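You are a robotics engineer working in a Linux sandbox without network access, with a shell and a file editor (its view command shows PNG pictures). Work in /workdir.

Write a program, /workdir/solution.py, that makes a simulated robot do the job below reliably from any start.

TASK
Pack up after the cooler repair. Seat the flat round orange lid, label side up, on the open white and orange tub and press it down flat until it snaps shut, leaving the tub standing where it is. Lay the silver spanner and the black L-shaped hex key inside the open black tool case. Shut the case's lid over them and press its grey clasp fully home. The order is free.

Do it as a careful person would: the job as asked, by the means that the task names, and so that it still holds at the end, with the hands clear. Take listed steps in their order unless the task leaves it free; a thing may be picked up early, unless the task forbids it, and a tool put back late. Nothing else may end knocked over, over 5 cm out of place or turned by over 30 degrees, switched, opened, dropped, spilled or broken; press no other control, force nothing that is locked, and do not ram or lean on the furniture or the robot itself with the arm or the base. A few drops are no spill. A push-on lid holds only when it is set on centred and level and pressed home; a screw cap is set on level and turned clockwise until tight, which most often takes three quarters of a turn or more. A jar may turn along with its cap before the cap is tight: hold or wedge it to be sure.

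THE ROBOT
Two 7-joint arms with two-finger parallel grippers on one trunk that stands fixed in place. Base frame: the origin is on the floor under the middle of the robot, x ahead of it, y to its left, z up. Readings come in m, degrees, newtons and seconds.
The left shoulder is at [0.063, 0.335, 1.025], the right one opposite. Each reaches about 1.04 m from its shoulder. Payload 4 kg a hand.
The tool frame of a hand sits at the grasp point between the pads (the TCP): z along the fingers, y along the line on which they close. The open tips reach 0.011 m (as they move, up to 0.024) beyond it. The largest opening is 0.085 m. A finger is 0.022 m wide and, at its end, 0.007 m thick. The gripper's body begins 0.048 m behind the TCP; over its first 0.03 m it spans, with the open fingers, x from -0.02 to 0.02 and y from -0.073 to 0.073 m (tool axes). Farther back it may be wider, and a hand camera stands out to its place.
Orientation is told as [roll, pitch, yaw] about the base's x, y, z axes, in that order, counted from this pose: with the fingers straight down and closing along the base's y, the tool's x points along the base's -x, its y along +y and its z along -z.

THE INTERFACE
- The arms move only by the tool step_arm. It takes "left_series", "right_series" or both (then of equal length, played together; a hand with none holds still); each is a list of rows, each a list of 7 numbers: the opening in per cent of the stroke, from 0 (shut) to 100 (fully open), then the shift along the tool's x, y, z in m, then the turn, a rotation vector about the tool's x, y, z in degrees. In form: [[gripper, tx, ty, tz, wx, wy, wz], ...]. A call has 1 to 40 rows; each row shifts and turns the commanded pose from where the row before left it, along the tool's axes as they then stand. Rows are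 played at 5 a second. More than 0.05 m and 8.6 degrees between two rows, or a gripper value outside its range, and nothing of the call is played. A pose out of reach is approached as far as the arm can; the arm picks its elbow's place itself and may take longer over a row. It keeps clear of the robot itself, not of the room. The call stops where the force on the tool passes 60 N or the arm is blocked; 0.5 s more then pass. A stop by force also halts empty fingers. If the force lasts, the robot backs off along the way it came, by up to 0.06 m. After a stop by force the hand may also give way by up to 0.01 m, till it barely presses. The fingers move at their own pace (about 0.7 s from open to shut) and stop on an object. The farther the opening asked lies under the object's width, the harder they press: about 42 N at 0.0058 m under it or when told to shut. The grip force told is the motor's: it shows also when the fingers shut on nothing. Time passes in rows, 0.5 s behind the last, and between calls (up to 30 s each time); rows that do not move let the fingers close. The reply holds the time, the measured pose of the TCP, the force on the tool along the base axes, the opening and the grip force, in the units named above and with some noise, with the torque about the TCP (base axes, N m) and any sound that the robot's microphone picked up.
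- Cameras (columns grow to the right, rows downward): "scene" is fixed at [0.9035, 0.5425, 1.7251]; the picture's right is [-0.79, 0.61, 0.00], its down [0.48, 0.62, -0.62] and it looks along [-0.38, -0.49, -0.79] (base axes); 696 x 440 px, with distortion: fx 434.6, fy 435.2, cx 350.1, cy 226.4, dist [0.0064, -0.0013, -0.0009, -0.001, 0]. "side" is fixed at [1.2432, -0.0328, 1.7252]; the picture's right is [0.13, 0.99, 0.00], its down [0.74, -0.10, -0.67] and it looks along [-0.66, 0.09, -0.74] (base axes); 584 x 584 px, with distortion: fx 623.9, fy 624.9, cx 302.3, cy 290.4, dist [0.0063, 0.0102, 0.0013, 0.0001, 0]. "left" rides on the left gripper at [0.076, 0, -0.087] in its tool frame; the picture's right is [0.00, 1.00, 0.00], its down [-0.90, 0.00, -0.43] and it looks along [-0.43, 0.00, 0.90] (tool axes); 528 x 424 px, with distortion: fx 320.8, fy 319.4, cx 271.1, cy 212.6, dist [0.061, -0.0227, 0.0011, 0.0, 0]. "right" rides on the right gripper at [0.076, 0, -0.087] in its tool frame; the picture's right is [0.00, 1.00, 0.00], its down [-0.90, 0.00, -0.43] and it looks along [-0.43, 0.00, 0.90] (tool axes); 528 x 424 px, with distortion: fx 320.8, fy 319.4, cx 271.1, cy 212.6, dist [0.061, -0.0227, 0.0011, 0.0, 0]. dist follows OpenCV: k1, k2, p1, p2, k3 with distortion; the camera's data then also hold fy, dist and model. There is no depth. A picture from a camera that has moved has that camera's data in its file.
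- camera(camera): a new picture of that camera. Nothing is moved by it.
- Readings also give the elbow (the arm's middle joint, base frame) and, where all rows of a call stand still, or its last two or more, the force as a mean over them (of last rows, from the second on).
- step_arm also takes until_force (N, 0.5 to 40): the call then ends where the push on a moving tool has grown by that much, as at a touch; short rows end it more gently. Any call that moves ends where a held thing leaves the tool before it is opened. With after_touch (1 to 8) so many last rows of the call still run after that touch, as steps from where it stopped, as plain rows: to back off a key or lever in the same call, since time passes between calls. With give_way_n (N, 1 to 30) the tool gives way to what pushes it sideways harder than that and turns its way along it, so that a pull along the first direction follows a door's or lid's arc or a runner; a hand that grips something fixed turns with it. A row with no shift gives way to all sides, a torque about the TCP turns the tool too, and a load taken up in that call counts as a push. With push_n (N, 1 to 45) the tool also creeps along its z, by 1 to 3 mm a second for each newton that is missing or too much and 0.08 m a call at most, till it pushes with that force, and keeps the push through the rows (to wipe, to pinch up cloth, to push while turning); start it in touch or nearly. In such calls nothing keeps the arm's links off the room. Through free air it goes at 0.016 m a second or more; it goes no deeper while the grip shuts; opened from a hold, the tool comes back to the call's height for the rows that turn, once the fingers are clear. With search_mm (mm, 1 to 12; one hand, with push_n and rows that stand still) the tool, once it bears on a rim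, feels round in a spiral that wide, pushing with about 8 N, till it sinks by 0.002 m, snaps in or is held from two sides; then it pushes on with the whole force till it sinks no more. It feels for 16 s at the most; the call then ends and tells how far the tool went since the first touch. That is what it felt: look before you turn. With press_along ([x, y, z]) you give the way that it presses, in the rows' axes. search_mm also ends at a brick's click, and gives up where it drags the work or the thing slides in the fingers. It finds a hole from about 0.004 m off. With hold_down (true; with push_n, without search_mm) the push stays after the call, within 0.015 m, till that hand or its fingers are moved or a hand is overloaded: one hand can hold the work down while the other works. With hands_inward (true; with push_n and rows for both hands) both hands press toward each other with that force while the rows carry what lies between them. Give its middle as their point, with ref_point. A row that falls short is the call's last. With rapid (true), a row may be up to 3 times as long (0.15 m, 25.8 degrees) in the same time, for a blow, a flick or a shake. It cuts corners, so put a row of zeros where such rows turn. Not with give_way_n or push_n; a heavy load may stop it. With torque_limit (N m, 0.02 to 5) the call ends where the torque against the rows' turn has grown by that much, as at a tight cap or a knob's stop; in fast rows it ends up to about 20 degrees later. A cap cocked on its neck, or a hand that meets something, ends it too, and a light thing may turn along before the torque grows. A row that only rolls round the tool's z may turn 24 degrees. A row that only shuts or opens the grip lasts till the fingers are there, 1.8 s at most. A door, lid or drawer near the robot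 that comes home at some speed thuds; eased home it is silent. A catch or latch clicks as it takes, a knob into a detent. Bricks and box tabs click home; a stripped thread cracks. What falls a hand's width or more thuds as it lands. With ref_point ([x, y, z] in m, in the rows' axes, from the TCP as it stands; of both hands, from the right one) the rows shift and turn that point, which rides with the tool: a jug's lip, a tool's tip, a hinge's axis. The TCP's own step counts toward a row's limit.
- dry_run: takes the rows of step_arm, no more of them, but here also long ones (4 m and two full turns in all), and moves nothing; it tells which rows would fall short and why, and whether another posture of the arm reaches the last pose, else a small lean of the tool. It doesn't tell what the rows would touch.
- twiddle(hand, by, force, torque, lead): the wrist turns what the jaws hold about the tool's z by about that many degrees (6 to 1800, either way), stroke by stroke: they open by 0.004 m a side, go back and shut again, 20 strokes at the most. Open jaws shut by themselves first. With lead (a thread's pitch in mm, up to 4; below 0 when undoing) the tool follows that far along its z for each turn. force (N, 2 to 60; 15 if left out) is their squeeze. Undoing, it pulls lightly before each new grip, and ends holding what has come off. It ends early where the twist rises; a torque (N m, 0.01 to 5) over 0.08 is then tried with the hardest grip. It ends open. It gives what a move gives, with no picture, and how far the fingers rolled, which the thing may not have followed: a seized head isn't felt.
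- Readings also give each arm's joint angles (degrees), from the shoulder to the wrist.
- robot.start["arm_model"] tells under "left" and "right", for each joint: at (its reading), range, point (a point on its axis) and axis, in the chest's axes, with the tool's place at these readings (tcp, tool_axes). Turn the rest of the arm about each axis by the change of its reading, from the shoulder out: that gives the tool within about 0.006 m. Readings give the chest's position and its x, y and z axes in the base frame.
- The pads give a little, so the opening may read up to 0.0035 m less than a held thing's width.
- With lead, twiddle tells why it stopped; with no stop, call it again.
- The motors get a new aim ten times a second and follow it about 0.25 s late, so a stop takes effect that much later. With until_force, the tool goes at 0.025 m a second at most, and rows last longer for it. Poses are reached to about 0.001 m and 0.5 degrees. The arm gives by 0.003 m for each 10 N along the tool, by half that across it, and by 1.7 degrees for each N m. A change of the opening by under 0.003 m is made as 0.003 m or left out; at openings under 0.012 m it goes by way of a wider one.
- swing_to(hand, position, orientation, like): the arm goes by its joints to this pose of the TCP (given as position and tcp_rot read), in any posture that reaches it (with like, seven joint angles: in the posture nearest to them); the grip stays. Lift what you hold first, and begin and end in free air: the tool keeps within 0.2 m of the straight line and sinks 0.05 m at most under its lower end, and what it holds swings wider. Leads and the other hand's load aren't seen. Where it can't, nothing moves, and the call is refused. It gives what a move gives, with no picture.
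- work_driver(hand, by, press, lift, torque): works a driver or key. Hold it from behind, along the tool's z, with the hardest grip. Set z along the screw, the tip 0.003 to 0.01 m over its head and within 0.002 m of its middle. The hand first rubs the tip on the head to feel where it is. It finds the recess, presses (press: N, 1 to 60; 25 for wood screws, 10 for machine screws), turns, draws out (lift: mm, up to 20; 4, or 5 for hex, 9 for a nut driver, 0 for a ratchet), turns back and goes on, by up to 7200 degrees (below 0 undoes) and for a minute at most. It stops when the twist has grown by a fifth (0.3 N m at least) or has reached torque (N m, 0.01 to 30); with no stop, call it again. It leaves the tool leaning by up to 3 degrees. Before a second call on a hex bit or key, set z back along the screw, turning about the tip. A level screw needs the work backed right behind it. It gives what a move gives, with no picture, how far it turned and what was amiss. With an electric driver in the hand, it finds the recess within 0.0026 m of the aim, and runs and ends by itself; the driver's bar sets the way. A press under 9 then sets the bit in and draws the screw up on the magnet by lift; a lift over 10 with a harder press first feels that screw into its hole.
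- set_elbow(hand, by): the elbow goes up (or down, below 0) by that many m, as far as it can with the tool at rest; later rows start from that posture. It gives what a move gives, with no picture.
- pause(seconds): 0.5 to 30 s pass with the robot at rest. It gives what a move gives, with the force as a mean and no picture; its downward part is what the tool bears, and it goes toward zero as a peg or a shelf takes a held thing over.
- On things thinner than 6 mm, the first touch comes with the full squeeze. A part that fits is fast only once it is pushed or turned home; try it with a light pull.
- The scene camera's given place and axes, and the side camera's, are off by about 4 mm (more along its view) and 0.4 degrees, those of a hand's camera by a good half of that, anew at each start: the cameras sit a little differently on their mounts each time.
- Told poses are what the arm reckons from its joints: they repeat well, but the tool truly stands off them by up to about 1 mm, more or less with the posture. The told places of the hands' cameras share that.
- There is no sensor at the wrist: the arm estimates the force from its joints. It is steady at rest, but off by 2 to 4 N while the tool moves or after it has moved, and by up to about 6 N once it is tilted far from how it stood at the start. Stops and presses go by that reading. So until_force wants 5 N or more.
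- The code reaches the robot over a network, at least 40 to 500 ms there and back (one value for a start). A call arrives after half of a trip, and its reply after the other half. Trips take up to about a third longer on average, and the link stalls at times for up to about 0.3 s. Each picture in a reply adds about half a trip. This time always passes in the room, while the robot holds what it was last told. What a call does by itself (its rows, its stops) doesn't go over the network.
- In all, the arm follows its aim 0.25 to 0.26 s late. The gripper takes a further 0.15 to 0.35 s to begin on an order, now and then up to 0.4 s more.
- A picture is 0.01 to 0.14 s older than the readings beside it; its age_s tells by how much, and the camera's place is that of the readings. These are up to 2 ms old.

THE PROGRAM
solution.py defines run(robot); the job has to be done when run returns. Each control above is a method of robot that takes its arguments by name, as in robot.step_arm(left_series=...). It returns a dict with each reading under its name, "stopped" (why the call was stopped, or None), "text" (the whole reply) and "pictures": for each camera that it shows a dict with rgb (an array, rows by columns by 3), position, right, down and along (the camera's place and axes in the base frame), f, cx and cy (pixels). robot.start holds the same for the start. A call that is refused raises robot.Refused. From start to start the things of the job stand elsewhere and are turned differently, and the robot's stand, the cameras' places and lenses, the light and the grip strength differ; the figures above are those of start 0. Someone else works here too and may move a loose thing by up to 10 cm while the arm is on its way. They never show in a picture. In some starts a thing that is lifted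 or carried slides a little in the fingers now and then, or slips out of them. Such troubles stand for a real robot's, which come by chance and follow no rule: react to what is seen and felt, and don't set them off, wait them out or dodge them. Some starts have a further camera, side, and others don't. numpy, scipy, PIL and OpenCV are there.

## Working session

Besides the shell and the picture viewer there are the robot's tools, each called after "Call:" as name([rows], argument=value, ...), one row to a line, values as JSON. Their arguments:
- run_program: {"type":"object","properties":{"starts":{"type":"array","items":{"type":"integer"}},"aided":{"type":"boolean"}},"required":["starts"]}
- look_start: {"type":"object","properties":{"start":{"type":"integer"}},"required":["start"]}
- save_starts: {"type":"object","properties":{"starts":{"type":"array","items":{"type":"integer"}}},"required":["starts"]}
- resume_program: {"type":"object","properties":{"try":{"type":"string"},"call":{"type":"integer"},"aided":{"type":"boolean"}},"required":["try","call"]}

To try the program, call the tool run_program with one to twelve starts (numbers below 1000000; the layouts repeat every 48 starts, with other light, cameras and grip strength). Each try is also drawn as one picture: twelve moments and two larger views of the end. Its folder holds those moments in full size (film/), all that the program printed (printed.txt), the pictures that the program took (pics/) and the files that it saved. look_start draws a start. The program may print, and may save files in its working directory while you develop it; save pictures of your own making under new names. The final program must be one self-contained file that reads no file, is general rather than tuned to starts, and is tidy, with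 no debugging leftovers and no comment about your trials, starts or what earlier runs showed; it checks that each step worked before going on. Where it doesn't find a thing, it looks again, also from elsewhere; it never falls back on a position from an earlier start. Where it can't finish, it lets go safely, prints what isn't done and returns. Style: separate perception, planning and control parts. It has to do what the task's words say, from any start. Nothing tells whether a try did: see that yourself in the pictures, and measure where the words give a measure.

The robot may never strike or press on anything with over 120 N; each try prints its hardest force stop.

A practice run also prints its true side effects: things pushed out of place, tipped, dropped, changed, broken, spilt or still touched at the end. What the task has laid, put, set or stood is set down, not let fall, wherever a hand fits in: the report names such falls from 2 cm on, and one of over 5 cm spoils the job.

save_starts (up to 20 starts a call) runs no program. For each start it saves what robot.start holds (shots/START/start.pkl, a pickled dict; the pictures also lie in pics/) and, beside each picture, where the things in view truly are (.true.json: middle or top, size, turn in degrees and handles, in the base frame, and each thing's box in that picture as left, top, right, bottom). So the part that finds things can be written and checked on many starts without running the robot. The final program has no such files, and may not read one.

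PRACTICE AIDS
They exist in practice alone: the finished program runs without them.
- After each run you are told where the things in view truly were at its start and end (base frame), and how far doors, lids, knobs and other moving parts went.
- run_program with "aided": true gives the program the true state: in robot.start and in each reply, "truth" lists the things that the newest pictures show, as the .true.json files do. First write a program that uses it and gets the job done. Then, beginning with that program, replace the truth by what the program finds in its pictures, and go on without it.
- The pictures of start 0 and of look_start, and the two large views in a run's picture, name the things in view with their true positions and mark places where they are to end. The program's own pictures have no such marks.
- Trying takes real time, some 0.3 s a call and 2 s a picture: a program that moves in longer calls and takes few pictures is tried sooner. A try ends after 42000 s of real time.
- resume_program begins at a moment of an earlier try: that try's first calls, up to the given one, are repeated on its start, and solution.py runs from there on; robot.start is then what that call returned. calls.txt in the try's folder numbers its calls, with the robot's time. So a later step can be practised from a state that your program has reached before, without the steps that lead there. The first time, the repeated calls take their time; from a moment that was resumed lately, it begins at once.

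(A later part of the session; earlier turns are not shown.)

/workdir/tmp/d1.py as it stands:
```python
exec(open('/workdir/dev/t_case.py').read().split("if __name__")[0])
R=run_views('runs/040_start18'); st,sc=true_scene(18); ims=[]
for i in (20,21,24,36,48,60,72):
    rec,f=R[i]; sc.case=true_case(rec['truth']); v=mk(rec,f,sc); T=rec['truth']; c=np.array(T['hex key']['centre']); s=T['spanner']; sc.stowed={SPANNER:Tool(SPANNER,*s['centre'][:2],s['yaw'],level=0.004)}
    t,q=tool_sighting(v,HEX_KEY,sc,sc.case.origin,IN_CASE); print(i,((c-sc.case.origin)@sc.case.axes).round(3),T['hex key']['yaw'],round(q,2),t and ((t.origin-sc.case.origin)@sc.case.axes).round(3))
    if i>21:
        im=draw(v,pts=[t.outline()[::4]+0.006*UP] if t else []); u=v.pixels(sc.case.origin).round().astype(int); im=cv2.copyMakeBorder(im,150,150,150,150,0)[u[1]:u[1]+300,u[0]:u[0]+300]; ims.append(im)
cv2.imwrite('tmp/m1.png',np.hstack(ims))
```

```bash
cd /workdir && sed -n 1,400p src/p4*.py
```

```text
# ================================================================ control

class Setback(Exception):
    """A step did not go as planned. It may be tried again after a new look."""


class Unseen(Setback):
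    """A thing that is needed is not in the pictures."""


def planned(plan, purpose):
    if plan is None:
        raise Setback(f"no way to {purpose}")
    return plan


def seen(thing, name):
    if thing is None:
        raise Unseen(f"the {name} is not seen")
    return thing


class Body:
    """The robot's arms, grippers and cameras, with the last readings and each hand's aim."""
    FAST, BRISK, SLOW, CREEPING = 0.035, 0.018, 0.008, 0.003    # metres a row

    def __init__(self, robot):
        self.robot, self.readings, self.sounds = robot, robot.start, []
        self.arms = {hand: Arm(robot.start, hand) for hand in HANDS}
        self.aims = {hand: self.pose(hand) for hand in HANDS}
        self.openings = dict.fromkeys(HANDS, STROKE)
        self.fixed_cameras = [name for name in robot.start["pictures"] if name not in HANDS]
        self.mounts = defaultdict(lambda: Mount(np.zeros(3), 0.55))     # as told, until a picture shows better
        for camera, picture in robot.start["pictures"].items():
            self.learn_mount(camera, picture)

    def pose(self, hand):
        turned = Rotation.from_euler("xyz", self.readings[hand + "_tcp_rot"], degrees=True)
        return Pose(np.array(self.readings[hand + "_position"]), turned.as_matrix() @ FINGERS_DOWN)

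    def posture(self, hand):
        return np.radians(self.readings[hand + "_joint angles"])

    def width(self, hand):
        return self.readings[hand + "_grip_width"]

    def force(self, hand):
        return np.array(self.readings[hand + "_wrist_force"])

    def is_at(self, hand, goal, slack=0.004):
        pose = self.pose(hand)
        return np.linalg.norm(goal.p - pose.p) < slack and np.linalg.norm(turn_between(pose.R, goal.R)) < 500 * slack

    def learn_mount(self, camera, picture):
        if camera in HANDS and self.width(camera) > STROKE - 0.001 and self.mounts[camera].quality < 0.75:
            self.mounts[camera] = max(self.mounts[camera], find_mount(picture), key=lambda mount: mount.quality)

    def picture(self, camera):
        picture = self.call("camera", camera=camera)["pictures"][camera]
        self.learn_mount(camera, picture)
        return picture

    def balls(self):
        """Balls that fill both hands and arms as they stand."""
        hands = [carried(hand_balls(self.width(hand)), [self.pose(hand)])[0] for hand in HANDS]
        return np.vstack(hands + [self.arms[hand].link_balls(self.posture(hand)) for hand in HANDS])

    def call(self, control, **arguments):
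        try:
            return getattr(self.robot, control)(**arguments)
        except self.robot.Refused as refusal:
            raise Setback(f"{control} was refused: {refusal}") from None

    def note(self, reply):
        self.readings = reply
        self.sounds += re.findall(r"heard: (\w+)", reply["text"])

    def series(self, hand, way):
        """Rows that lead through these poses with the hand's present opening."""
        grip = 100 * self.openings[hand] / STROKE
        return [[float(x) for x in (grip, *(b.p - a.p) @ a.R, *turn_between(a.R, b.R))] for a, b in zip(way, way[1:])]

    def play(self, hand, way, **how):
        """Plays the way's rows, and tells whether they ran to their end."""
        rows = self.series(hand, way)
        for first in range(0, len(rows), 40):
            self.note(self.call("step_arm", **{hand + "_series": rows[first:first + 40]}, **how))
            if self.readings["stopped"]:
                self.aims[hand] = self.pose(hand)
                return False
        self.aims[hand] = way[-1]
        return True

    def can_follow(self, hand, poses):
        """Asks the robot whether the arm reaches all along this way from where it stands."""
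        rows = self.series(hand, traced([self.aims[hand], *poses], 0.15, 30))
        return "fall short" not in self.call("dry_run", **{hand + "_series": rows[:40]})["text"]

    def follow(self, hand, poses, pace, **how):
        """Goes through the poses, and tells whether nothing stopped the hand."""
        return self.play(hand, traced([self.aims[hand], *poses], pace, min(8.0, 300 * pace)), **how)

    def move(self, hand, poses, pace=FAST):
        """A move through free air, which has to arrive."""
        for slack in (0.002, 0.005):
            if not self.follow(hand, poses, pace):
                raise Setback(f"the {hand} hand was stopped: {self.readings['stopped']}")
            if self.is_at(hand, poses[-1], slack):
                return
            self.aims[hand], poses, pace = self.pose(hand), poses[-1:], self.SLOW
        raise Setback(f"the {hand} hand fell short")

    def feel(self, hand, goal, force=6):
        """Goes gently toward the goal, and tells whether it touched something on the way."""
        return not self.follow(hand, [goal], self.CREEPING, until_force=force)

    def press(self, hand, direction, force, rows=6, **how):
        """Presses on the spot, and tells whether the arm could keep the force up."""
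        along = (direction @ self.pose(hand).R).tolist()
        kept = self.play(hand, [self.aims[hand]] * (rows + 1), push_n=force, press_along=along, **how)
        self.aims[hand] = self.pose(hand)
        return kept

    def press_briefly(self, hand, direction, force):
        """From a touch, aims so deep that the arm's give makes this force, and comes back."""
        touch = self.pose(hand)
        deep = shifted(touch, force * self.arms[hand].give(touch.p) * direction)
        self.follow(hand, [deep, deep, touch], self.BRISK)

    def ease_off(self, hand, shift):
        """Leaves a thing that the hand has pressed on, without sliding along it."""
        self.follow(hand, [shifted(self.aims[hand], shift)], self.SLOW)
        self.aims[hand] = self.pose(hand)

    def grip(self, hand, opening):
        if opening != self.openings[hand]:
            self.openings[hand] = opening
            self.play(hand, [self.aims[hand]] * 3)

    def swing(self, hand, goal, like):
        orientation = Rotation.from_matrix(goal.R @ FINGERS_DOWN).as_euler("xyz", degrees=True)
        self.note(self.call("swing_to", hand=hand, position=goal.p.tolist(), orientation=orientation.tolist(),
                            like=np.degrees(like).tolist()))
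        if self.readings["stopped"]:
            self.aims[hand] = self.pose(hand)
            raise Setback(f"the {hand} arm was stopped: {self.readings['stopped']}")
        self.aims[hand] = goal

    def travel(self, plan):
        """Goes to the plan's first pose by the plan's route."""
        hand, goal = plan.hand, plan.poses[0]
        if plan.load is None:
            self.grip(hand, STROKE)
        if plan.route is None:
            self.move(hand, [goal], self.FAST if plan.load is None else self.BRISK)
        else:
            for q in plan.route[:-1]:
                self.swing(hand, self.arms[hand].forward(q)[0], q)
            self.swing(hand, goal, plan.route[-1])


class Station:
    """The robot at the bench: it looks, keeps the scene up to date, and takes its hands to places."""
    VIEWPOINTS = ([("left", 0.44, 0.0)],
                  [("left", 0.58, 0.15), ("left", 0.36, 0.55), ("right", 0.58, -0.15), ("right", 0.4, -0.62)])

    def __init__(self, robot):
        self.body, self.scene = Body(robot), Scene()
        self.at_work = {}   # for each hand, the plan to whose start it went last
        self.failed = []    # plans that ended in a setback; others are preferred
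        self.searched = []  # places from which a tool was sought in vain
        self.overviews = []     # the fixed cameras' last pictures of the case

    def view(self, camera):
        picture = self.body.picture(camera)
        return View(picture, self.body.balls(), self.body.mounts[camera].shift, self.scene)

    def planner(self):
        return Planner(self.body.arms, self.scene, {hand: self.body.posture(hand) for hand in HANDS}, self.failed)

    def go(self, plan):
        """Takes the hand to the plan's start, in a posture from which it can carry the plan out."""
        body, hand = self.body, plan.hand
        self.at_work.pop(hand, None)
        if plan.route is None and not body.can_follow(hand, plan.poses):
            planner = self.planner()
            planner.find_route(plan, planner.other_arm(hand))
        try:
            planned(plan if plan.route or body.can_follow(hand, plan.poses[:1]) else None, f"turn the {hand} arm")
            body.travel(plan)
        except Setback:
            self.failed.append(plan)
            raise
        if len(plan.poses) > 1:
            self.at_work[hand] = plan
        return plan

    def go_by(self, options, purpose):
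        return self.go(planned(self.planner().best(options), purpose))

    def park(self, *hands):
        for hand in hands or sorted(HANDS, key=lambda hand: (-self.body.pose(hand).p[2].round(2), hand == "left")):
            options = parking_options(hand)
            if not self.body.is_at(hand, options[0].poses[0], 0.01):
                self.go_by(options, f"draw the {hand} arm back")

    def withdraw(self):
        """After a setback: the hands let go and leave by the way they came."""
        body = self.body
        for hand, plan in list(self.at_work.items()):
            self.failed.append(plan)
            with contextlib.suppress(Setback):
                if not body.is_at(hand, plan.poses[0], 0.02):
                    if body.width(hand) > body.openings[hand] + 0.002:
                        body.grip(hand, min(body.width(hand) + 0.015, STROKE))
                    body.ease_off(hand, -0.035 * body.pose(hand).R[:, 2])
                    body.move(hand, plan.poses[:1], body.BRISK)
        self.at_work.clear()

    @contextlib.contextmanager
    def forgiving(self, is_done):
        """A setback that comes when the step's aim is met only makes the hands withdraw."""
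        try:
            yield
        except Setback:
            if not is_done():
                raise
            self.withdraw()

    def glance(self):
        """Looks over the bench from where the hands are parked."""
        self.park()
        self.take_in([self.view(hand) for hand in HANDS])

    def survey(self, thorough=False):
        """Looks over the bench from more places."""
        body, scene = self.body, self.scene
        self.park()
        views = [self.view(hand) for hand in HANDS]
        for hand, x, y in self.VIEWPOINTS[0] + self.VIEWPOINTS[1] * thorough:
            self.park(other_hand(hand))
            plan = self.planner().best([Option(0, hand, [survey_pose(y, x)], STROKE)])
            if plan:
                views.append(self.view(self.go(plan).hand))
        self.park()
        if thorough:
            views += [self.view(camera) for camera in body.fixed_cameras]
        scene.bench = seen(scene.bench or find_bench(views), "bench")
        scene.cooler = scene.cooler or find_cooler(views, scene.bench)
        self.take_in(views)
        scene.clutter = find_clutter(views, scene.bench, scene.standing())

    def take_in(self, views):
        scene = self.scene
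        others = scene.standing(but=("case", "clasp", "tub", "lid"))
        case = find_case(views, scene.bench, others, scene.case) or find_case(views, scene.bench, others)
        if case:
            scene.move_case(case)
        scene.case_in_sight = case is not None
        scene.lid = find_lid(views, scene)
        if not scene.lid_is_on_tub():
            scene.tub = find_tub(views, scene)
        elif scene.tub is None or level_gap(scene.tub, scene.lid) > 0.03:
            scene.tub = on_bench(*scene.lid[:2], TUB_HEIGHT)
        scene.lid_upturned = scene.lid is None
        if scene.lid_upturned:
            scene.lid = find_upturned_lid(views, scene)
        known = scene.standing()
        scene.clutter = [block for block in scene.clutter if all(thing.distance(block.centre) > 0.02 for thing in known)]
        tools = [find_tool(views, kind, scene) for kind in TOOLS if kind not in scene.stowed]
        scene.tools = {tool.kind: tool for tool in tools if tool}

    def case(self):
        return seen(self.scene.case if self.scene.case_in_sight else None, "case")

    def check_case(self, hand):
        """Measures the case anew with this hand's camera, and tells how far off it was."""
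        scene, before = self.scene, self.scene.case
        case = find_case([self.view(hand)], scene.bench, scene.standing(but=("case", "clasp")), before, True)
        if case is None:
            raise Setback("the case is not seen from close by")
        scene.move_case(case)
        return case.moved_from(before)

    def confirm_case(self, hand):
        """The last look before the hand goes to the case."""
        if self.check_case(hand) > 0.02:
            raise Setback("the case is not where it was")
        self.scene.case_handled = True

    def case_has_left(self):
        """Whether the fixed cameras show that the case has left its place since they were last asked."""
        before, self.overviews = self.overviews, [self.view(camera) for camera in self.body.fixed_cameras]
        return any(has_left(*pair, self.scene.case) for pair in zip(before, self.overviews))

    def track_case(self, free_hand):
        """Keeps track of the case while the other hand is at work, and tells whether it has moved."""
        if not self.case_has_left():
            return False
        self.go_by(viewing_options(self.planner(), self.scene.case.origin, [free_hand]), "look at the case")
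        try:
            return self.check_case(free_hand) > 0.012
        finally:
            self.park(free_hand)

    def look_for(self, kind):
        """The tool, sought from a new side where it was last held, and in the case."""
        place = self.scene.last_held.get(kind, self.case().at(0.02, 0, 0))
        plan = self.go_by(viewing_options(self.planner(), place, avoid=self.searched), f"look for the {kind.name}")
        view = self.view(plan.hand)
        self.park(plan.hand)
        tool = find_stray_tool(view, kind, self.scene, place)
        if tool is None:
            self.searched.append(view.eye)
        return tool


# ---------------------------------------------------------------- the tools

def holds(body, hand, width):
    return max(width - 0.004, 0.003) < body.width(hand) < width + 0.004


def pick_tool(station, tool, plan):
    """Takes the tool up, and gives it as it lay and the pose in which it was gripped."""
    body, hand, kind = station.body, station.go(plan).hand, tool.kind
    found = find_tool_again(station.view(hand), tool, station.scene)
    if found is None:
        raise Setback(f"the {kind.name} is not where it was")
    off_middle = plan.off_middle
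    if "case" in plan.touches:      # the fingers keep their distance from the wall
        off_middle += (tool.origin - found.origin) @ found.axes[:, 0]
        station.scene.case_handled = True
    grip = tool_grip_pose(found, plan.lean, plan.side, off_middle)
    body.grip(hand, plan.opening)
    body.move(hand, [backed_off(grip, 0.02)], body.BRISK)
    if body.feel(hand, grip, 8) and not body.is_at(hand, grip, 0.002):
        raise Setback(f"the fingers met something over the {kind.name}")
    body.follow(hand, [shifted(grip, -0.004 * UP)], body.CREEPING)     # or the fingers ride up as they shut
    body.grip(hand, 0)
    if holds(body, hand, kind.grip_width):
        body.move(hand, [lifted_tool(found, grip)], body.SLOW)
    if not holds(body, hand, kind.grip_width):
        raise Setback(f"the {kind.name} is not in the fingers")
    del station.at_work[hand]
    return found, grip


def carry_tool(station, hand, tool, grip, placing):
    """Takes the lifted tool to over its place, and on to a new one if the case is moved meanwhile."""
    body = station.body
    station.track_case(other_hand(hand))
    for _ in range(3):
        planner = station.planner()
        plans = itertools.islice(planner.plans(placing(planner, station.scene, hand, tool, grip)), 8)
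        plan = next((plan for plan in plans if body.can_follow(hand, plan.poses[1:])), None)
        body.move(hand, planned(plan, f"lay the {tool.kind.name} down").poses[1:-3])
        if not station.track_case(other_hand(hand)):
            return plan
    raise Setback("the case does not stay put")


def lay_tool(body, plan, kind):
    hand, (*_, down, over, away) = plan.hand, plan.poses
    body.move(hand, [shifted(down, 0.02 * UP)], body.BRISK)
    if not holds(body, hand, kind.grip_width):
        raise Setback(f"the {kind.name} has slipped out")
    if body.feel(hand, down, 8) and not body.is_at(hand, down, 0.012):
        body.move(hand, [over], body.BRISK)
        raise Setback(f"the {kind.name} met something on its way down")
    body.grip(hand, plan.opening)
    body.move(hand, [over, away], body.BRISK)
    return plan.laid


def transfer_tool(station, tool, plan, placing):
    """Picks the tool up and lays it down by one of placing's options; if that fails, on the bench."""
    body, hand, kind = station.body, plan.hand, tool.kind
    tool, grip = pick_tool(station, tool, plan)
    try:
        return lay_tool(body, carry_tool(station, hand, tool, grip, placing), kind)
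    except Setback:
        if holds(body, hand, kind.grip_width):
            lay_tool(body, carry_tool(station, hand, tool, grip, relay_options), kind)
        raise
    finally:
        station.scene.last_held[kind] = on_bench(*body.pose(hand).p[:2])


def rake_tool(station, tool, plan):
    body, hand, (_, above, down, drawn, *away) = station.body, station.go(plan).hand, plan.poses
    found = find_tool_again(station.view(hand), tool, station.scene)
    if found is None or level_gap(found.origin, tool.origin) > 0.008:
        raise Setback(f"the {tool.kind.name} is not where it was")
    body.grip(hand, plan.opening)
    body.move(hand, [above], body.BRISK)
    body.feel(hand, down)
    body.follow(hand, [drawn], body.SLOW, until_force=12)
```

```bash
cd /workdir && sed -n 400,770p src/p4*.py; cat src/p5*.py
```

```text
    body.follow(hand, [drawn], body.SLOW, until_force=12)
    body.move(hand, away, body.BRISK)


def sweep_tool(station, tool, plan):
    body, scene, hand, (_, before, past, *away) = station.body, station.scene, station.go(plan).hand, plan.poses
    body.grip(hand, 0)
    body.move(hand, [shifted(before, 0.02 * UP)], body.BRISK)
    scene.case_handled, scene.last_held[tool.kind] = True, tool.origin
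    if body.feel(hand, before, 8):
        raise Setback(f"the fingers met something beside the {tool.kind.name}")
    body.follow(hand, [past], body.SLOW, until_force=8)
    scene.swept.append(tool)
    body.move(hand, away, body.BRISK)


def free_tool(station, tool, plan):
    """Draws the tool away from what hems it in, with a finger tip."""
    body, hand, (_, down, drawn, *away) = station.body, station.go(plan).hand, plan.poses
    body.grip(hand, 0)
    come_down_on(body, hand, shifted(down, 0.006 * UP), tool.kind.name, 0.009)
    station.scene.case_handled = True
    station.scene.last_held[tool.kind] = tool.origin + drawn.p - down.p
    body.follow(hand, [shifted(body.aims[hand], drawn.p - down.p)], 0.006, push_n=12,
                press_along=(-UP @ down.R).tolist())
    body.aims[hand] = body.pose(hand)
    body.move(hand, away, body.BRISK)


def check_stowed(station, hand, laid):
    """Looks at the tool that has just been laid in the case."""
    body, scene, kind = station.body, station.scene, laid.kind
    body.grip(hand, STROKE)
    if station.case_has_left():
        raise Setback("the case is not where it was")
    tool = find_tool([station.view(hand)], kind, scene, laid.origin, IN_CASE) or laid
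    print("in case:", kind.name, tool is laid, (tool.origin - laid.origin).round(3))
    if scene.case.bears(tool):
        raise Setback(f"the {kind.name} does not lie flat in the case")
    return tool


def bring_within_reach(station, tool):
    """Moves a tool that cannot be taken to the case from where it lies."""
    scene, planner = station.scene, station.planner()
    relay = plan_tool_transfer(planner, scene, tool, relay_options)
    if relay:
        return transfer_tool(station, tool, relay, relay_options)
    for move, options in ((sweep_tool, sweeping_options), (rake_tool, raking_options), (free_tool, freeing_options)):
        plan = planner.best(options(planner, scene, tool))
        if plan:
            return move(station, tool, plan)
    raise Setback(f"no way to reach the {tool.kind.name}")


def stow_tool(station, kind):
    """Lays the tool in the case, or else brings it to where that can be done; tells whether it is in."""
    scene = station.scene
    station.case()
    station.case_has_left()
    tool = seen(scene.tools.get(kind) or station.look_for(kind), kind.name)
    plan = plan_tool_transfer(station.planner(), scene, tool, stowing_options)
    if plan:
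        scene.stowed[kind] = check_stowed(station, plan.hand, transfer_tool(station, tool, plan, stowing_options))
    elif tool.level == IN_CASE and not scene.may_lean(tool):
        scene.stowed[kind] = tool
    else:
        bring_within_reach(station, tool)
    return kind in scene.stowed


# ---------------------------------------------------------------- the case

def shut_case(station):
    """Takes the lid's edge loosely between the fingers and eases it down."""
    body, scene = station.body, station.scene
    plan = station.go_by(lowering_options(scene.case), "reach the case's lid")
    hand, (_, astride, *arc, sliding_off, away) = plan.hand, plan.poses
    station.confirm_case(hand)
    body.move(hand, [backed_off(astride, 0.035)], body.BRISK)
    if body.feel(hand, astride, 8):
        raise Setback("the fingers met the case's lid")
    body.grip(hand, plan.opening)
    body.move(hand, arc, 0.006)
    body.move(hand, [sliding_off], body.CREEPING)
    body.move(hand, [away], body.BRISK)
    scene.case = Case(*scene.case.origin[:2], scene.case.yaw, 0)


def come_down_on(body, hand, pose, name, slack=0.005):
    """The finger tips feel for a top, which they should find in this pose."""
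    body.move(hand, [shifted(pose, 0.016 * UP)], body.BRISK)
    body.feel(hand, shifted(pose, -0.01 * UP))
    if abs(body.pose(hand).p[2] - pose.p[2]) > slack:
        raise Setback(f"the {name} is not felt where it should be")


def draw_along(body, hand, shift, depth):
    """The finger tips bear on what they touch, by aiming this deep into it, and slide it."""
    bearing = shifted(body.pose(hand), -depth * UP)
    drawn = shifted(bearing, shift + 0.003 * unit(shift))   # the arm lags under the drag
    body.follow(hand, [bearing, drawn], 0.006)
    return drawn


def drag_case(station, shift):
    body, scene = station.body, station.scene
    plan = station.go_by(case_drag_options(station.planner(), station.case(), shift), "slide the case")
    hand, down = plan.hand, plan.poses[2]
    station.confirm_case(hand)
    body.grip(hand, plan.opening)
    come_down_on(body, hand, down, "shut case", 0.007)
    draw_along(body, hand, shift, 0.012)
    scene.move_case(scene.case.put(*(scene.case.origin + shift)[:2], scene.case.yaw))
    scene.case_handled = True
    body.ease_off(hand, 0.04 * UP)
    body.move(hand, plan.poses[-1:], body.BRISK)


def hold_case(station, pinch):
    """The other hand bears on the shut lid, so that the case stays put when its clasp is pressed."""
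    body = station.body
    plan = station.go(planned(plan_holding(station.planner(), pinch, station.scene.case), "hold the case"))
    body.grip(plan.hand, 0)
    come_down_on(body, plan.hand, plan.poses[-1], "shut case")
    station.scene.case_handled = True
    firmest = min(body.arms[plan.hand].firmest_push(plan.poses[-1].p), 45 if station.scene.clasp_is_stiff else 38)
    for force in (firmest, 0.8 * firmest, 0.6 * firmest):
        body.press(plan.hand, -UP, 0.7 * force)
        if body.press(plan.hand, -UP, force, hold_down=True):
            return plan
    raise Setback("the case cannot be held down")


def raise_flap(body, case, pinch):
    """Pinches the flap lightly and swings it up, unless it stands up already."""
    hand = pinch.hand
    above, beside, *arc = clasp_lift(case, pinch.lean, pinch.side)
    body.grip(hand, PINCH_OPENING)
    body.move(hand, [above], body.BRISK)
    if body.feel(hand, beside, 8):
        raise Setback("the fingers met something over the clasp")
    body.grip(hand, Case.FLAP_WIDTH - 0.0025)
    if body.width(hand) > Case.FLAP_WIDTH + 0.004:
        raise Setback("the fingers hold something wider than the clasp")
    if body.width(hand) > Case.FLAP_WIDTH - 0.002:
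        body.follow(hand, arc, 0.002)
    body.grip(hand, PINCH_OPENING)


def press_clasp(body, case, pinch):
    """Presses ever harder on the raised flap, until it clicks or the case slides off."""
    hand, ahead = pinch.hand, case.axes[:, 0]
    before = clasp_push(case, pinch.lean, pinch.side)
    body.move(hand, [shifted(before, 0.006 * ahead)], body.SLOW)
    body.grip(hand, 0)
    body.feel(hand, shifted(before, -0.04 * ahead), 8)
    if pinch.lean < 0:      # the tips' edge bears on the flap: higher up it has more leverage
        body.ease_off(hand, 0.006 * ahead)
        higher = shifted(body.aims[hand], (before.p[2] + 0.007 - body.aims[hand].p[2]) * UP)
        body.move(hand, [higher], body.SLOW)
        body.feel(hand, shifted(higher, -0.015 * ahead), 8)
    downward = np.clip((pinch.lean + 8) / 80, 0, 0.27)    # just enough not to ride up the flap
    for force in (15, 22, 28, 33, 37, 41, 45):
        kept = body.press(hand, unit(-ahead - downward * UP), force, rows=8)
        if not kept or "click" in body.sounds or (before.p - body.pose(hand).p) @ ahead > 0.06:
            break
    print("clasp force", force)
    body.ease_off(hand, 0.04 * unit(ahead + 0.25 * UP))
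    body.move(hand, pinch.poses[:1], body.BRISK)


def close_clasp(station):
    """Does the next thing toward a clasped case, and tells whether the clasp has clicked home."""
    body, scene = station.body, station.scene
    if station.case().opening > 0:
        shut_case(station)
        return False
    shift = planned(plan_case_shift(station.planner(), scene), "reach the clasp")
    if shift.any():
        drag_case(station, shift)
        return False
    pinch = station.go(planned(plan_clasping(station.planner(), scene.case), "reach the clasp"))
    station.confirm_case(pinch.hand)
    hold = hold_case(station, pinch)
    station.confirm_case(pinch.hand)
    body.sounds.clear()
    with station.forgiving(lambda: "click" in body.sounds):
        raise_flap(body, scene.case, pinch)
        press_clasp(body, scene.case, pinch)
        body.ease_off(hold.hand, 0.05 * UP)
        body.move(hold.hand, hold.poses[:1], body.BRISK)
    if "click" not in body.sounds:
        scene.clasp_is_stiff = True
        raise Setback("the clasp did not click")
    return True


def put_case_back(station):
    """Slides the case back if the robot has moved it, and tells whether it was seen in its place."""
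    shift = station.scene.case_home - station.case().origin
    if np.linalg.norm(shift) < 0.02:
        return True
    drag_case(station, shift)
    return False


# ---------------------------------------------------------------- the orange lid

def slide_lid(station):
    """Draws the lid with a finger tip until its rim juts over the bench's edge."""
    body, scene = station.body, station.scene
    goal = planned(plan_lid_slide(station.planner(), scene), "take the lid")
    plan = station.go_by(stroke_options(station.planner(), [scene.lid, goal], ("lid", "bench")), "slide the lid")
    hand, R = plan.hand, plan.poses[0].R
    for _ in range(4):
        view = station.view(hand)
        lid = find_lying_lid(view, scene)
        if lid is None or level_gap(lid, scene.lid) > 0.025:
            raise Setback("the lid is not where it was")
        scene.lid, scene.bench = lid, find_bench_edge(view, scene.bench, goal)
        if abs(scene.bench.depth(lid) - OVER_EDGE) < 0.005 and level_gap(lid, goal) < 0.02:
            return station.park(hand)
        goal = goal - (scene.bench.depth(goal) - OVER_EDGE) * scene.bench.axes[:, 0]
        body.grip(hand, 0)
        come_down_on(body, hand, tip_on(lid - scene.lid_upturned * LID_SKIRT * UP, R), "lid")
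        drawn = draw_along(body, hand, goal - lid, 0.003)
        body.move(hand, [shifted(drawn, 0.02 * UP), backed_off(drawn, 0.12)], body.BRISK)
        body.grip(hand, STROKE)
        scene.lid = goal
    raise Setback("the lid does not follow the finger")


def take_lid(station):
    """Takes the jutting lid by its rim; gives the plan, and the lid's place in the hand's axes."""
    body, scene = station.body, station.scene
    plan = station.go(planned(plan_lid_grip(station.planner(), scene, scene.lid), "take the lid"))
    hand, (_, grip, *lifted) = plan.hand, plan.poses
    body.grip(hand, plan.opening)
    if body.feel(hand, grip, 8):
        raise Setback("the fingers met something at the lid")
    body.grip(hand, 0)
    if not holds(body, hand, LID_HEIGHT):
        raise Setback("the lid is not in the fingers")
    body.move(hand, lifted, body.SLOW)
    return plan, label_in_hand(scene.lid, scene.lid_upturned, grip)


def see_held_lid(station, hand, in_hand, view):
    """The lid's place in the hand's axes as this picture shows it, or None."""
    pose = station.body.pose(hand)
    expected = pose.p + pose.R @ in_hand
    lid = find_lid([view], station.scene, [expected[2] - BENCH], expected)
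    if lid is not None and level_gap(lid, expected) < 0.045:
        return (lid - pose.p) @ pose.R
    return None


def bring_lid(station, hand, in_hand):
    """Brings the lid beside the tub, where the other hand's camera sees both; gives them and the picture."""
    body, scene, watcher = station.body, station.scene, other_hand(hand)
    R, eyes = body.aims[hand].R, []
    for _ in range(4):
        plan = station.go_by(lid_place_options(hand, scene.tub, in_hand, R), "bring the lid to the tub")
        station.go(planned(plan_watching(station.planner(), plan, scene.tub, eyes), "watch the lid"))
        view = station.view(watcher)
        held, tub = see_held_lid(station, hand, in_hand, view), find_tub([view], scene)
        if held is None or tub is None:
            eyes.append(view.eye)
        elif level_gap(tub, scene.tub) < 0.02:
            return held, tub, view
        else:
            in_hand, scene.tub = held, tub
        station.park(watcher)
    raise Setback("lid and tub are not seen side by side")


def lower_lid(station, hand, in_hand):
    """Lowers the lid onto the tub's rim, watched all the way; gives the tub and the poses that follow."""
    body = station.body
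    in_hand, tub, first_view = bring_lid(station, hand, in_hand)
    R = body.aims[hand].R
    body.move(hand, lid_place_poses(tub, in_hand, R)[1:2], body.SLOW)
    held = see_held_lid(station, hand, in_hand, station.view(other_hand(hand)))
    in_hand = in_hand if held is None else held
    hover, above, laid, *rest = lid_place_poses(tub, in_hand, R)
    body.move(hand, [above], body.SLOW)
    body.feel(hand, laid, 8)
    hiding = [lid_block(pose.p + R @ in_hand) for pose in (hover, laid)]
    tub_stands = looks_unchanged(first_view, station.view(other_hand(hand)), tub_block(tub), hiding)
    if not (tub_stands and holds(body, hand, LID_HEIGHT)):
        body.move(hand, [above, shifted(hover, 0.02 * UP)], body.SLOW)
        raise Setback("the lid has slipped out" if tub_stands else "the tub is not where it was")
    return tub, rest


def return_lid(station, taking, in_hand):
    """Lays the held lid back on the bench's edge."""
    hand, way_back = taking.hand, taking.poses[:0:-1]
    station.park(other_hand(hand))
    station.go_by([Option(0, hand, way_back, LID_OPENING, ("bench",), load=lid_load(in_hand))], "put the lid back")
    station.body.move(hand, way_back[1:], station.body.SLOW)
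    station.at_work[hand] = taking


def lay_lid(station):
    """Carries the lid to the tub, lays it on the rim and pushes it on into its seat."""
    body, scene = station.body, station.scene
    taking, in_hand = take_lid(station)
    hand, on_edge, scene.lid = taking.hand, scene.lid, None
    try:
        tub, (clear, before, pushed, away) = lower_lid(station, hand, in_hand)
    except Setback:
        if holds(body, hand, LID_HEIGHT):
            return_lid(station, taking, in_hand)
            scene.lid = on_edge
        raise
    body.grip(hand, LID_OPENING)
    body.move(hand, [clear], body.SLOW)
    body.grip(hand, 0)
    body.move(hand, [before], body.SLOW)
    body.follow(hand, [pushed], 0.002, until_force=10)
    body.move(hand, [before, away], body.SLOW)
    lid = seen(find_lid([station.view(other_hand(hand))], scene, [LID_ON_TUB], tub), "lid")
    print("lid off", (lid - tub).round(4))
    if level_gap(lid, tub) > 0.03:
        raise Setback("the lid is not on the tub")
    scene.lid = scene.tub + lid - tub
    station.park(other_hand(hand), hand)


def press_lid(station):
    """A finger tip draws the loose lid to the tub's middle, if it is not there, and presses it until it snaps."""
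    body, scene = station.body, station.scene
    to_middle = (scene.tub - scene.lid) * (1, 1, 0)
    plan = station.go_by(stroke_options(station.planner(), [scene.lid], ("lid", "tub")), "press the lid")
    hand, R = plan.hand, plan.poses[0].R
    lid = find_lid([station.view(hand)], scene, [LID_ON_TUB], scene.lid)
    if lid is None or level_gap(lid, scene.lid) > 0.02:
        raise Setback("the tub is not where it was")
    body.sounds.clear()
    with station.forgiving(lambda: "snap" in body.sounds):
        body.grip(hand, 0)
        come_down_on(body, hand, tip_on(lid + to_middle, R), "lid", 0.008)
        if np.linalg.norm(to_middle) > 0.003:
            draw_along(body, hand, to_middle, 0.003)
        for force in (15, 22, 28, 33, 39, 45):
            if not body.press(hand, -UP, force) or "snap" in body.sounds:
                break
        if "snap" not in body.sounds:
            body.press_briefly(hand, -UP, 45)
        print("pressed", force, body.sounds)
        body.ease_off(hand, 0.04 * UP)
        body.move(hand, plan.poses[-2:], body.BRISK)
    if "snap" not in body.sounds:
        raise Setback("the lid did not snap")


def seal_tub(station):
    """Puts the lid on the tub, if it is not there, and snaps it shut."""
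    seen(station.scene.lid, "lid")
    seen(station.scene.tub, "tub")
    if not station.scene.lid_is_on_tub():
        slide_lid(station)
        lay_lid(station)
    press_lid(station)
    return True


# ================================================================ the job

TRIES, ROUNDS = 9, 2


def carry_out(station, step):
    """Repeats a step, each time after a new look, until it tells that it is done."""
    search = station.scene.bench is None
    for tried in range(TRIES):
        try:
            if search:
                station.survey(thorough=tried > 0)
            else:
                station.glance()
            search = False
            if step(station):
                return True
        except Setback as setback:
            print(f"setback: {setback}")
            search = search or isinstance(setback, Unseen)
            station.withdraw()
    return False


Step = namedtuple("Step", "action needs if_undone")

STOW_SPANNER = Step(lambda station: stow_tool(station, SPANNER), (), "the spanner is not in the case")
STOW_HEX_KEY = Step(lambda station: stow_tool(station, HEX_KEY), (), "the hex key is not in the case")
CLOSE_CASE = Step(close_clasp, (STOW_SPANNER, STOW_HEX_KEY), "the case is not shut and clasped")
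SEAL_TUB = Step(seal_tub, (), "the lid is not snapped onto the tub")


def run(robot):
    station = Station(robot)
    undone, case_in_place = [STOW_SPANNER, STOW_HEX_KEY, CLOSE_CASE, SEAL_TUB], True
    for step in undone * ROUNDS:
        if step in undone and not any(needed in undone for needed in step.needs):
            if carry_out(station, step.action):
                undone.remove(step)
            if step is CLOSE_CASE:
                case_in_place = carry_out(station, put_case_back)
    with contextlib.suppress(Setback):
        station.park()
    faults = [step.if_undone for step in undone] + ["the case is not back in its place"] * (not case_in_place)
    print("not done: " + "; ".join(faults) if faults else "done")
```

```bash
cd /workdir && cat dev/t_case.py | head -50; cat dev/trace.py; cat mk.sh; time python3 tmp/d1.py
```

```text
exec(open('/workdir/dev/lib.py').read())
def run_views(d):
    V=pickle.load(open(f'{d}/views.pkl','rb')); F=[f for f in sorted(glob.glob(f'{d}/pics/*.png'),key=lambda f:int(os.path.basename(f).split('_')[0])) if not os.path.basename(f).startswith('000_')]
    return list(zip(V,F))
def mk(rec,f,sc=None):
    p=picture(f); p['position']=rec.get('eye',p['position']); v=View(p,rec['balls'],np.zeros(3),sc); v.rgb=p['rgb']; return v
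if __name__=='__main__':
    d=sys.argv[1]; R=run_views(d); ims=[]
    for i in map(int,sys.argv[2:]):
        rec,f=R[i]; v=mk(rec,f); c=true_case(rec['truth']); 
        ims.append(draw(v,pts=[case_outline(v,c)[0]]))
    while len(ims)%3: ims.append(ims[0]*0)
    cv2.imwrite('tmp/m1.png',np.vstack([np.hstack(ims[i:i+3]) for i in range(0,len(ims),3)]))


# ---- development tracing
import json as _json, pickle as _pickle, time as _time, traceback as _tb, sys as _sys
_log=open('trace.txt','w'); _views=[]; _T={}; _n=[0]
def _where():
    return '<'.join([f.name for f in _tb.extract_stack()[:-2] if f.name not in('play','follow','run','<module>','attempt','_run','_run_code','_run_module_as_main')][::-1][:3])
def _brief(reply):
    o=''
    for t in reply.get('truth',[]):
        k=t['name']+(' body' if t['name']=='tool case' and 'top' not in t else ''); v=[t.get(x) for x in('centre','yaw','tilt','now') if x in t]
        if k not in _T or str(_T[k][0])!=str(v): o+=f' | {k[-9:]} {v}'.replace(', ',' ')
        _T[k]=(v,t)
    return o
_note=Body.note
def _traced_note(self,reply):
    old=self.readings; _note(self,reply); _n[0]+=1
    h=max(HANDS,key=lambda h:np.abs(np.subtract(reply[h+'_joint angles'],old[h+'_joint angles'])).sum()+1000*abs(reply[h+'_grip_width']-old[h+'_grip_width']))
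    print(_n[0],f"{reply['clock']:.0f}",_where(),h[0],reply[h+'_position'],'F',reply[h+'_wrist_force'],'w',reply[h+'_grip_width'],(reply['stopped'] or '')[:70],re.findall(r'heard: .*',reply['text']) or '',_brief(reply),file=_log,flush=True)
Body.note=_traced_note
_vinit=View.__init__
def _traced_view(station,camera):
    self=station.body; real=self.robot; got=[]
    class Spy:
        Refused=real.Refused
        def camera(s,**k): got.append(real.camera(**k)); return got[0]
    def init(v,picture,*a): _vinit(v,picture,*a); got[1:]=a[:1]
    self.robot=Spy(); View.__init__=init
    try: v=_view(station,camera)
    finally: self.robot=real; View.__init__=_vinit
    _n[0]+=1; print(_n[0],"VIEW",len(_views),camera,_where()[:30],_brief(got[0]),file=_log,flush=True)
    _views.append(dict(call=_n[0],camera=camera,where=_where(),balls=got[1],eye=v.eye,truth={k:x[1] for k,x in _T.items()},seen=[t['name'] for t in got[0].get('truth',[])])); _pickle.dump(_views,open('views.pkl','wb'))
    return v
_view=Station.view; Station.view=_traced_view
def _show(x):
    if isinstance(x,Placed): return f"{x.origin[:2].round(4)} {wrapped(x.yaw):.1f} {getattr(x,'opening','')}{'?' if getattr(x,'opening_in_doubt',0) else ''}{getattr(x,'level','')}"
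    if isinstance(x,Mount): return f'{(x.shift*1000).round(1)} {x.quality:.2f}'
    if isinstance(x,Option): return f"{x.hand} {x.cost:.2f} "+str({k:np.round(v,2).tolist() for k,v in vars(x).items() if k in('leans','lean','side','back','off_middle')})
    return str(np.round(x,4)) if isinstance(x,np.ndarray) else str(x)[:80]
def _spy(name):
    f=globals()[name]
    def g(*a,**k):
        t=_time.process_time(); r=f(*a,**k); print('     ',name,_show(r),f'{_time.process_time()-t:.1f}s',file=_log,flush=True); return r
    globals()[name]=g
for _f in [n for n in list(globals()) if n.startswith(('find_','plan_')) and n not in('find_border','find_circle','find_mount','find_lying_lid')]: _spy(_f)
def _plain(x):
    if isinstance(x,(Placed,Block,Scene)): return ('obj',type(x).__name__,_plain(vars(x)))
    if isinstance(x,ToolKind): return ('kind',x.name)
    if isinstance(x,dict): return ('dict',[(_plain(k),_plain(v)) for k,v in x.items()])
    if isinstance(x,list): return [_plain(v) for v in x]
    return x
_withdraw=Station.withdraw; _dumps=[]
def _traced_withdraw(self):
    print('      SETBACK',len(_dumps),_sys.exc_info()[1],file=_log,flush=True)
    _dumps.append((_plain(self.scene),{h:self.body.posture(h) for h in HANDS})); _pickle.dump(_dumps,open('scenes.pkl','wb')); _withdraw(self)
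Station.withdraw=_traced_withdraw
_hl=has_left
def has_left(before,after,case):
    r=_hl(before,after,case)
    if r: print('      has_left',file=_log,flush=True)
    return r
#!/bin/bash
cd /workdir; cat src/p*.py "$@" > solution.py; python3 -m pyflakes solution.py 2>/dev/null | head; python3 -c "import ast;ast.parse(open('solution.py').read())"
20 [0.092 0.05  0.006] 84.0 0.19 [ 0.089 -0.132  0.   ]
21 [0.092 0.05  0.006] 84.0 0.5 [0.079 0.052 0.   ]
24 [0.092 0.05  0.006] 84.0 0.47 [0.077 0.045 0.   ]
36 [0.092 0.05  0.006] 84.0 0.46 [0.076 0.048 0.   ]
48 [0.092 0.05  0.006] 84.0 0.56 [0.076 0.047 0.   ]
60 [0.092 0.05  0.006] 84.0 0.42 [0.085 0.069 0.   ]
72 [0.092 0.05  0.006] 84.0 0.48 [ 0.007 -0.024  0.   ]
real	0m3.210s
user	0m2.242s
sys	0m0.238s
```

View /workdir/tmp/m1.png

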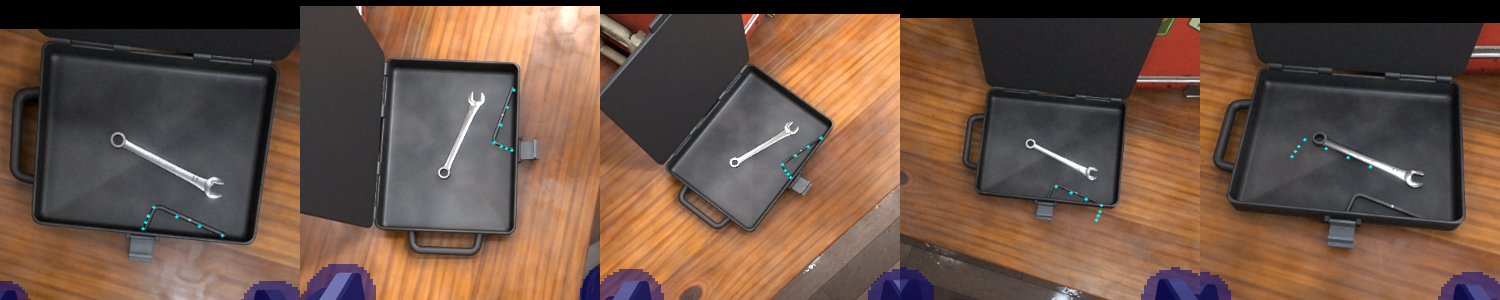

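```bash
cd /workdir && grep -n "find_\|SETBACK\|VIEW" runs/040_start18/trace.txt | sed -n 40,140p | cut -c1-170
```

```text
70:50 VIEW 21 right glance<carry_out 
71:      find_case [ 0.665 -0.164] -168.2 96.25 1.0s
72:      find_lid [0.5213 0.2194 0.8895] 0.1s
73:      find_tub [0.6168 0.4571 0.969 ] 0.1s
74:      find_tool None 0.5s
75:51 VIEW 22 scene case_has_left<stow_tool<<lambd 
76:52 VIEW 23 side case_has_left<stow_tool<<lambd 
78:54 VIEW 24 right look_for<stow_tool<<lambda> 
80:      find_tool None 0.2s
81:      find_tool None 0.1s
82:      find_tool None 1.0s
83:      find_stray_tool None 1.3s
84:      SETBACK 1 the hex key is not seen
85:56 VIEW 25 left survey<carry_out 
86:57 VIEW 26 right survey<carry_out 
88:59 VIEW 27 left survey<carry_out 
90:61 VIEW 28 left survey<carry_out 
92:63 VIEW 29 left survey<carry_out 
95:66 VIEW 30 right survey<carry_out 
97:68 VIEW 31 right survey<carry_out 
99:70 VIEW 32 scene survey<carry_out 
100:71 VIEW 33 side survey<carry_out 
101:      find_case [ 0.6645 -0.163 ] -168.6 96.25 3.4s
102:      find_lid [0.5251 0.2149 0.8895] 0.6s
103:      find_tub [0.6168 0.4574 0.969 ] 0.4s
104:      find_tool None 2.2s
105:      find_clutter [<<run_path>.Block object at 0x7fafb1bc6350>, <<run_path>.Block object at 0x7faf 0.1s
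106:72 VIEW 34 scene case_has_left<stow_tool<<lambd 
107:73 VIEW 35 side case_has_left<stow_tool<<lambd 
109:75 VIEW 36 left look_for<stow_tool<<lambda> 
111:      find_tool None 0.2s
112:      find_tool None 0.1s
113:      find_tool None 1.0s
114:      find_stray_tool None 1.3s
115:      SETBACK 2 the hex key is not seen
116:77 VIEW 37 left survey<carry_out 
117:78 VIEW 38 right survey<carry_out 
119:80 VIEW 39 left survey<carry_out 
121:82 VIEW 40 left survey<carry_out 
123:84 VIEW 41 left survey<carry_out 
127:88 VIEW 42 right survey<carry_out 
129:90 VIEW 43 right survey<carry_out 
131:92 VIEW 44 scene survey<carry_out 
132:93 VIEW 45 side survey<carry_out 
133:      find_case [ 0.6645 -0.163 ] -168.6 96.25 3.2s
134:      find_lid [0.525  0.2151 0.8895] 0.6s
135:      find_tub [0.6166 0.4573 0.969 ] 0.4s
136:      find_tool None 2.0s
137:      find_clutter [<<run_path>.Block object at 0x7fafb1bc5fd0>, <<run_path>.Block object at 0x7faf 0.0s
138:94 VIEW 46 scene case_has_left<stow_tool<<lambd 
139:95 VIEW 47 side case_has_left<stow_tool<<lambd 
141:97 VIEW 48 left look_for<stow_tool<<lambda> 
143:      find_tool None 0.2s
144:      find_tool None 0.1s
145:      find_tool None 1.0s
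146:      find_stray_tool None 1.3s
147:      SETBACK 3 the hex key is not seen
148:99 VIEW 49 left survey<carry_out 
149:100 VIEW 50 right survey<carry_out 
151:102 VIEW 51 left survey<carry_out 
153:104 VIEW 52 left survey<carry_out 
155:106 VIEW 53 left survey<carry_out 
158:109 VIEW 54 right survey<carry_out 
160:111 VIEW 55 right survey<carry_out 
162:113 VIEW 56 scene survey<carry_out 
163:114 VIEW 57 side survey<carry_out 
164:      find_case [ 0.6645 -0.163 ] -168.7 96.25 3.5s
165:      find_lid [0.525  0.2151 0.8895] 0.7s
166:      find_tub [0.6164 0.4574 0.969 ] 0.4s
167:      find_tool None 2.5s
168:      find_clutter [<<run_path>.Block object at 0x7fafb1bc6190>, <<run_path>.Block object at 0x7faf 0.1s
169:115 VIEW 58 scene case_has_left<stow_tool<<lambd 
170:116 VIEW 59 side case_has_left<stow_tool<<lambd 
172:118 VIEW 60 right look_for<stow_tool<<lambda> 
175:      find_tool None 0.2s
176:      find_tool None 0.1s
177:      find_tool None 1.1s
178:      find_stray_tool None 1.4s
179:      SETBACK 4 the hex key is not seen
180:121 VIEW 61 left survey<carry_out 
181:122 VIEW 62 right survey<carry_out 
183:124 VIEW 63 left survey<carry_out 
185:126 VIEW 64 left survey<carry_out 
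188:129 VIEW 65 left survey<carry_out 
192:133 VIEW 66 right survey<carry_out 
195:136 VIEW 67 right survey<carry_out 
197:138 VIEW 68 scene survey<carry_out 
198:139 VIEW 69 side survey<carry_out 
199:      find_case [ 0.664  -0.1635] -168.4 95.5 3.9s
200:      find_lid [0.525  0.2151 0.8895] 0.8s
201:      find_tub [0.6168 0.4576 0.969 ] 0.5s
202:      find_tool None 2.6s
203:      find_clutter [<<run_path>.Block object at 0x7fafb1bc6200>, <<run_path>.Block object at 0x7faf 0.1s
204:140 VIEW 70 scene case_has_left<stow_tool<<lambd 
205:141 VIEW 71 side case_has_left<stow_tool<<lambd 
207:143 VIEW 72 right look_for<stow_tool<<lambda> 
209:      find_tool None 0.2s
210:      find_tool None 0.2s
211:      find_tool [ 0.6382 -0.1819] -100.2 0.004 1.0s
212:      find_stray_tool [ 0.6382 -0.1819] -100.2 0.004 1.5s
214:145 VIEW 73 left glance<carry_out 
```

```bash
cd /workdir && cat dev/lib.py; ls runs | tr '\n' ' '; cat tmp/sets.sh
```

```text
import glob,json,pickle,time,sys,os,warnings
def source(parts='p0 p1 p2 p3'):
    return ''.join(open(glob.glob(f'/workdir/src/{p}_*.py')[0]).read() for p in parts.split())
exec(source())
def picture(f):
    d=json.load(open(f.replace('.png','.json'))); d['rgb']=cv2.imread(f)[...,::-1].copy(); return d
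def hand_view(f,opening=0.085):
    d=picture(f); A=np.column_stack([d['right'],d['down'],d['along']]); C=np.array([[0,1,0],[-0.903,0,-0.43],[-0.43,0,0.903]]).T
    R=A@C.T; p=np.array(d['position'])-R@[0.076,0,-0.087]
    v=View(d,carried(hand_balls(opening),[Pose(p,R)])[0]); v.rgb=d['rgb']; return v
def draw(v,blocks=(),pts=(),s=1):
    im=cv2.resize(v.rgb[...,::-1].copy(),None,fx=s,fy=s); m=np.isnan(v.warm); m=cv2.resize(m.astype(np.uint8),None,fx=s,fy=s)>0; im[m]=im[m]//2+(60,0,0)
    for b in blocks:
        uv=(v.pixels(b.corners())+0.5)*s-0.5; cv2.polylines(im,[cv2.convexHull(np.round(np.clip(uv,-3000,3000)*8).astype(np.int32))],True,(0,255,0),1,cv2.LINE_AA,3)
    for P in pts:
        for u in (v.pixels(np.atleast_2d(P))+0.5)*s-0.5: cv2.circle(im,tuple(np.round(np.clip(u,-3000,3000)*8).astype(int).tolist()),8,(255,255,0),-1,cv2.LINE_AA,3)
    return im
def true_case(T):
    L=T['tool case lid']; f=np.cross([0,0,1],L['axis']); yaw=yaw_of(f)
    if 'tool case clasp' in T: yaw=yaw_of(np.array(T['tool case clasp']['pivot'])-L['pivot'])
    c=np.array(L['pivot'])+0.101*heading(yaw); return Case(c[0],c[1],yaw,L['now'])
def wrap(a,m=360): return (a+m/2)%m-m/2
sys.path.insert(0,'/workdir/dev')
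from lay import layout
def true_scene(n):
    T=layout(n); st=pickle.load(open(f'/workdir/shots/{n}/start.pkl','rb')); sc=Scene()
    V=[View(st['pictures'][c],np.zeros((0,4))) for c in st['pictures'] if c not in HANDS]
    if 'lid' in T: lid=np.array(T['lid']['centre'])
    else: lid=max((on_bench(x,y,LID_HEIGHT) for x in np.arange(0.37,0.58,0.05) for y in(0.22,0.27,0.32)),key=lambda c:max(climb(lambda p:label_agreement(v,c+[*p,0]),(0,0),(0.004,0.004),1)[1] for v in V))
    lid[2]=BENCH+LID_HEIGHT; sc.lid=lid; sc.bench=Bench(lid[0]-0.09,lid[1]+0.33,0); sc.cooler=Cooler(*(sc.bench.origin[:2]+[0.606,-0.935]),16)
    sc.case=true_case(T); sc.tub=on_bench(*T['hand cleaner tub']['centre'][:2],TUB_HEIGHT); sc.clutter=[upright_cylinder(on_bench(lid[0]+0.41,lid[1]+0.09),0.07,0.05)]
    for k in(SPANNER,HEX_KEY):
        t=T[k.name]; c=np.array(t['centre'])+(yawed(t['yaw'])@[0.007,-0.0155,0] if k is HEX_KEY else 0); sc.tools[k]=Tool(k,c[0],c[1],t['yaw'])
    return st,sc
003_start1 004_start0 005_start0 006_start18 007_start18 008_start18 009_start0 010_start0 011_start0 012_start0 013_start0 014_start1 014_start18 014_start29 014_start9 015_start0 015_start1 015_start10 015_start11 015_start2 015_start3 015_start4 015_start5 015_start6 015_start7 015_start8 015_start9 016_start0 016_start7 017_start0 018_start0 019_start15 019_start4 020_start15 020_start3 021_start0 021_start1 021_start19 021_start8 022_start1 023_start0 024_start0 024_start1 024_start19 024_start8 025_start10 025_start2 025_start3 025_start4 025_start5 025_start6 025_start7 025_start9 026_start2 027_start2 027_start3 028_start9 029_start9 030_start10 030_start3 030_start4 030_start5 030_start6 030_start7 031_start6 032_start6 033_start11 034_start9 035_start3 036_start11 036_start12 036_start13 036_start4 036_start6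 036_start9 037_start13 038_start13 039_start10 040_start14 040_start15 040_start16 040_start17 040_start18 040_start20 040_start21 040_start6 A='runs/035_start3 runs/036_start4 runs/036_start6 runs/036_start9 runs/036_start11 runs/036_start12 runs/036_start13 runs/030_start5 runs/030_start7'; B='runs/040_start14 runs/040_start15 runs/040_start16 runs/040_start17 runs/040_start18 runs/040_start20 runs/040_start21 runs/030_start10 runs/040_start6'
```

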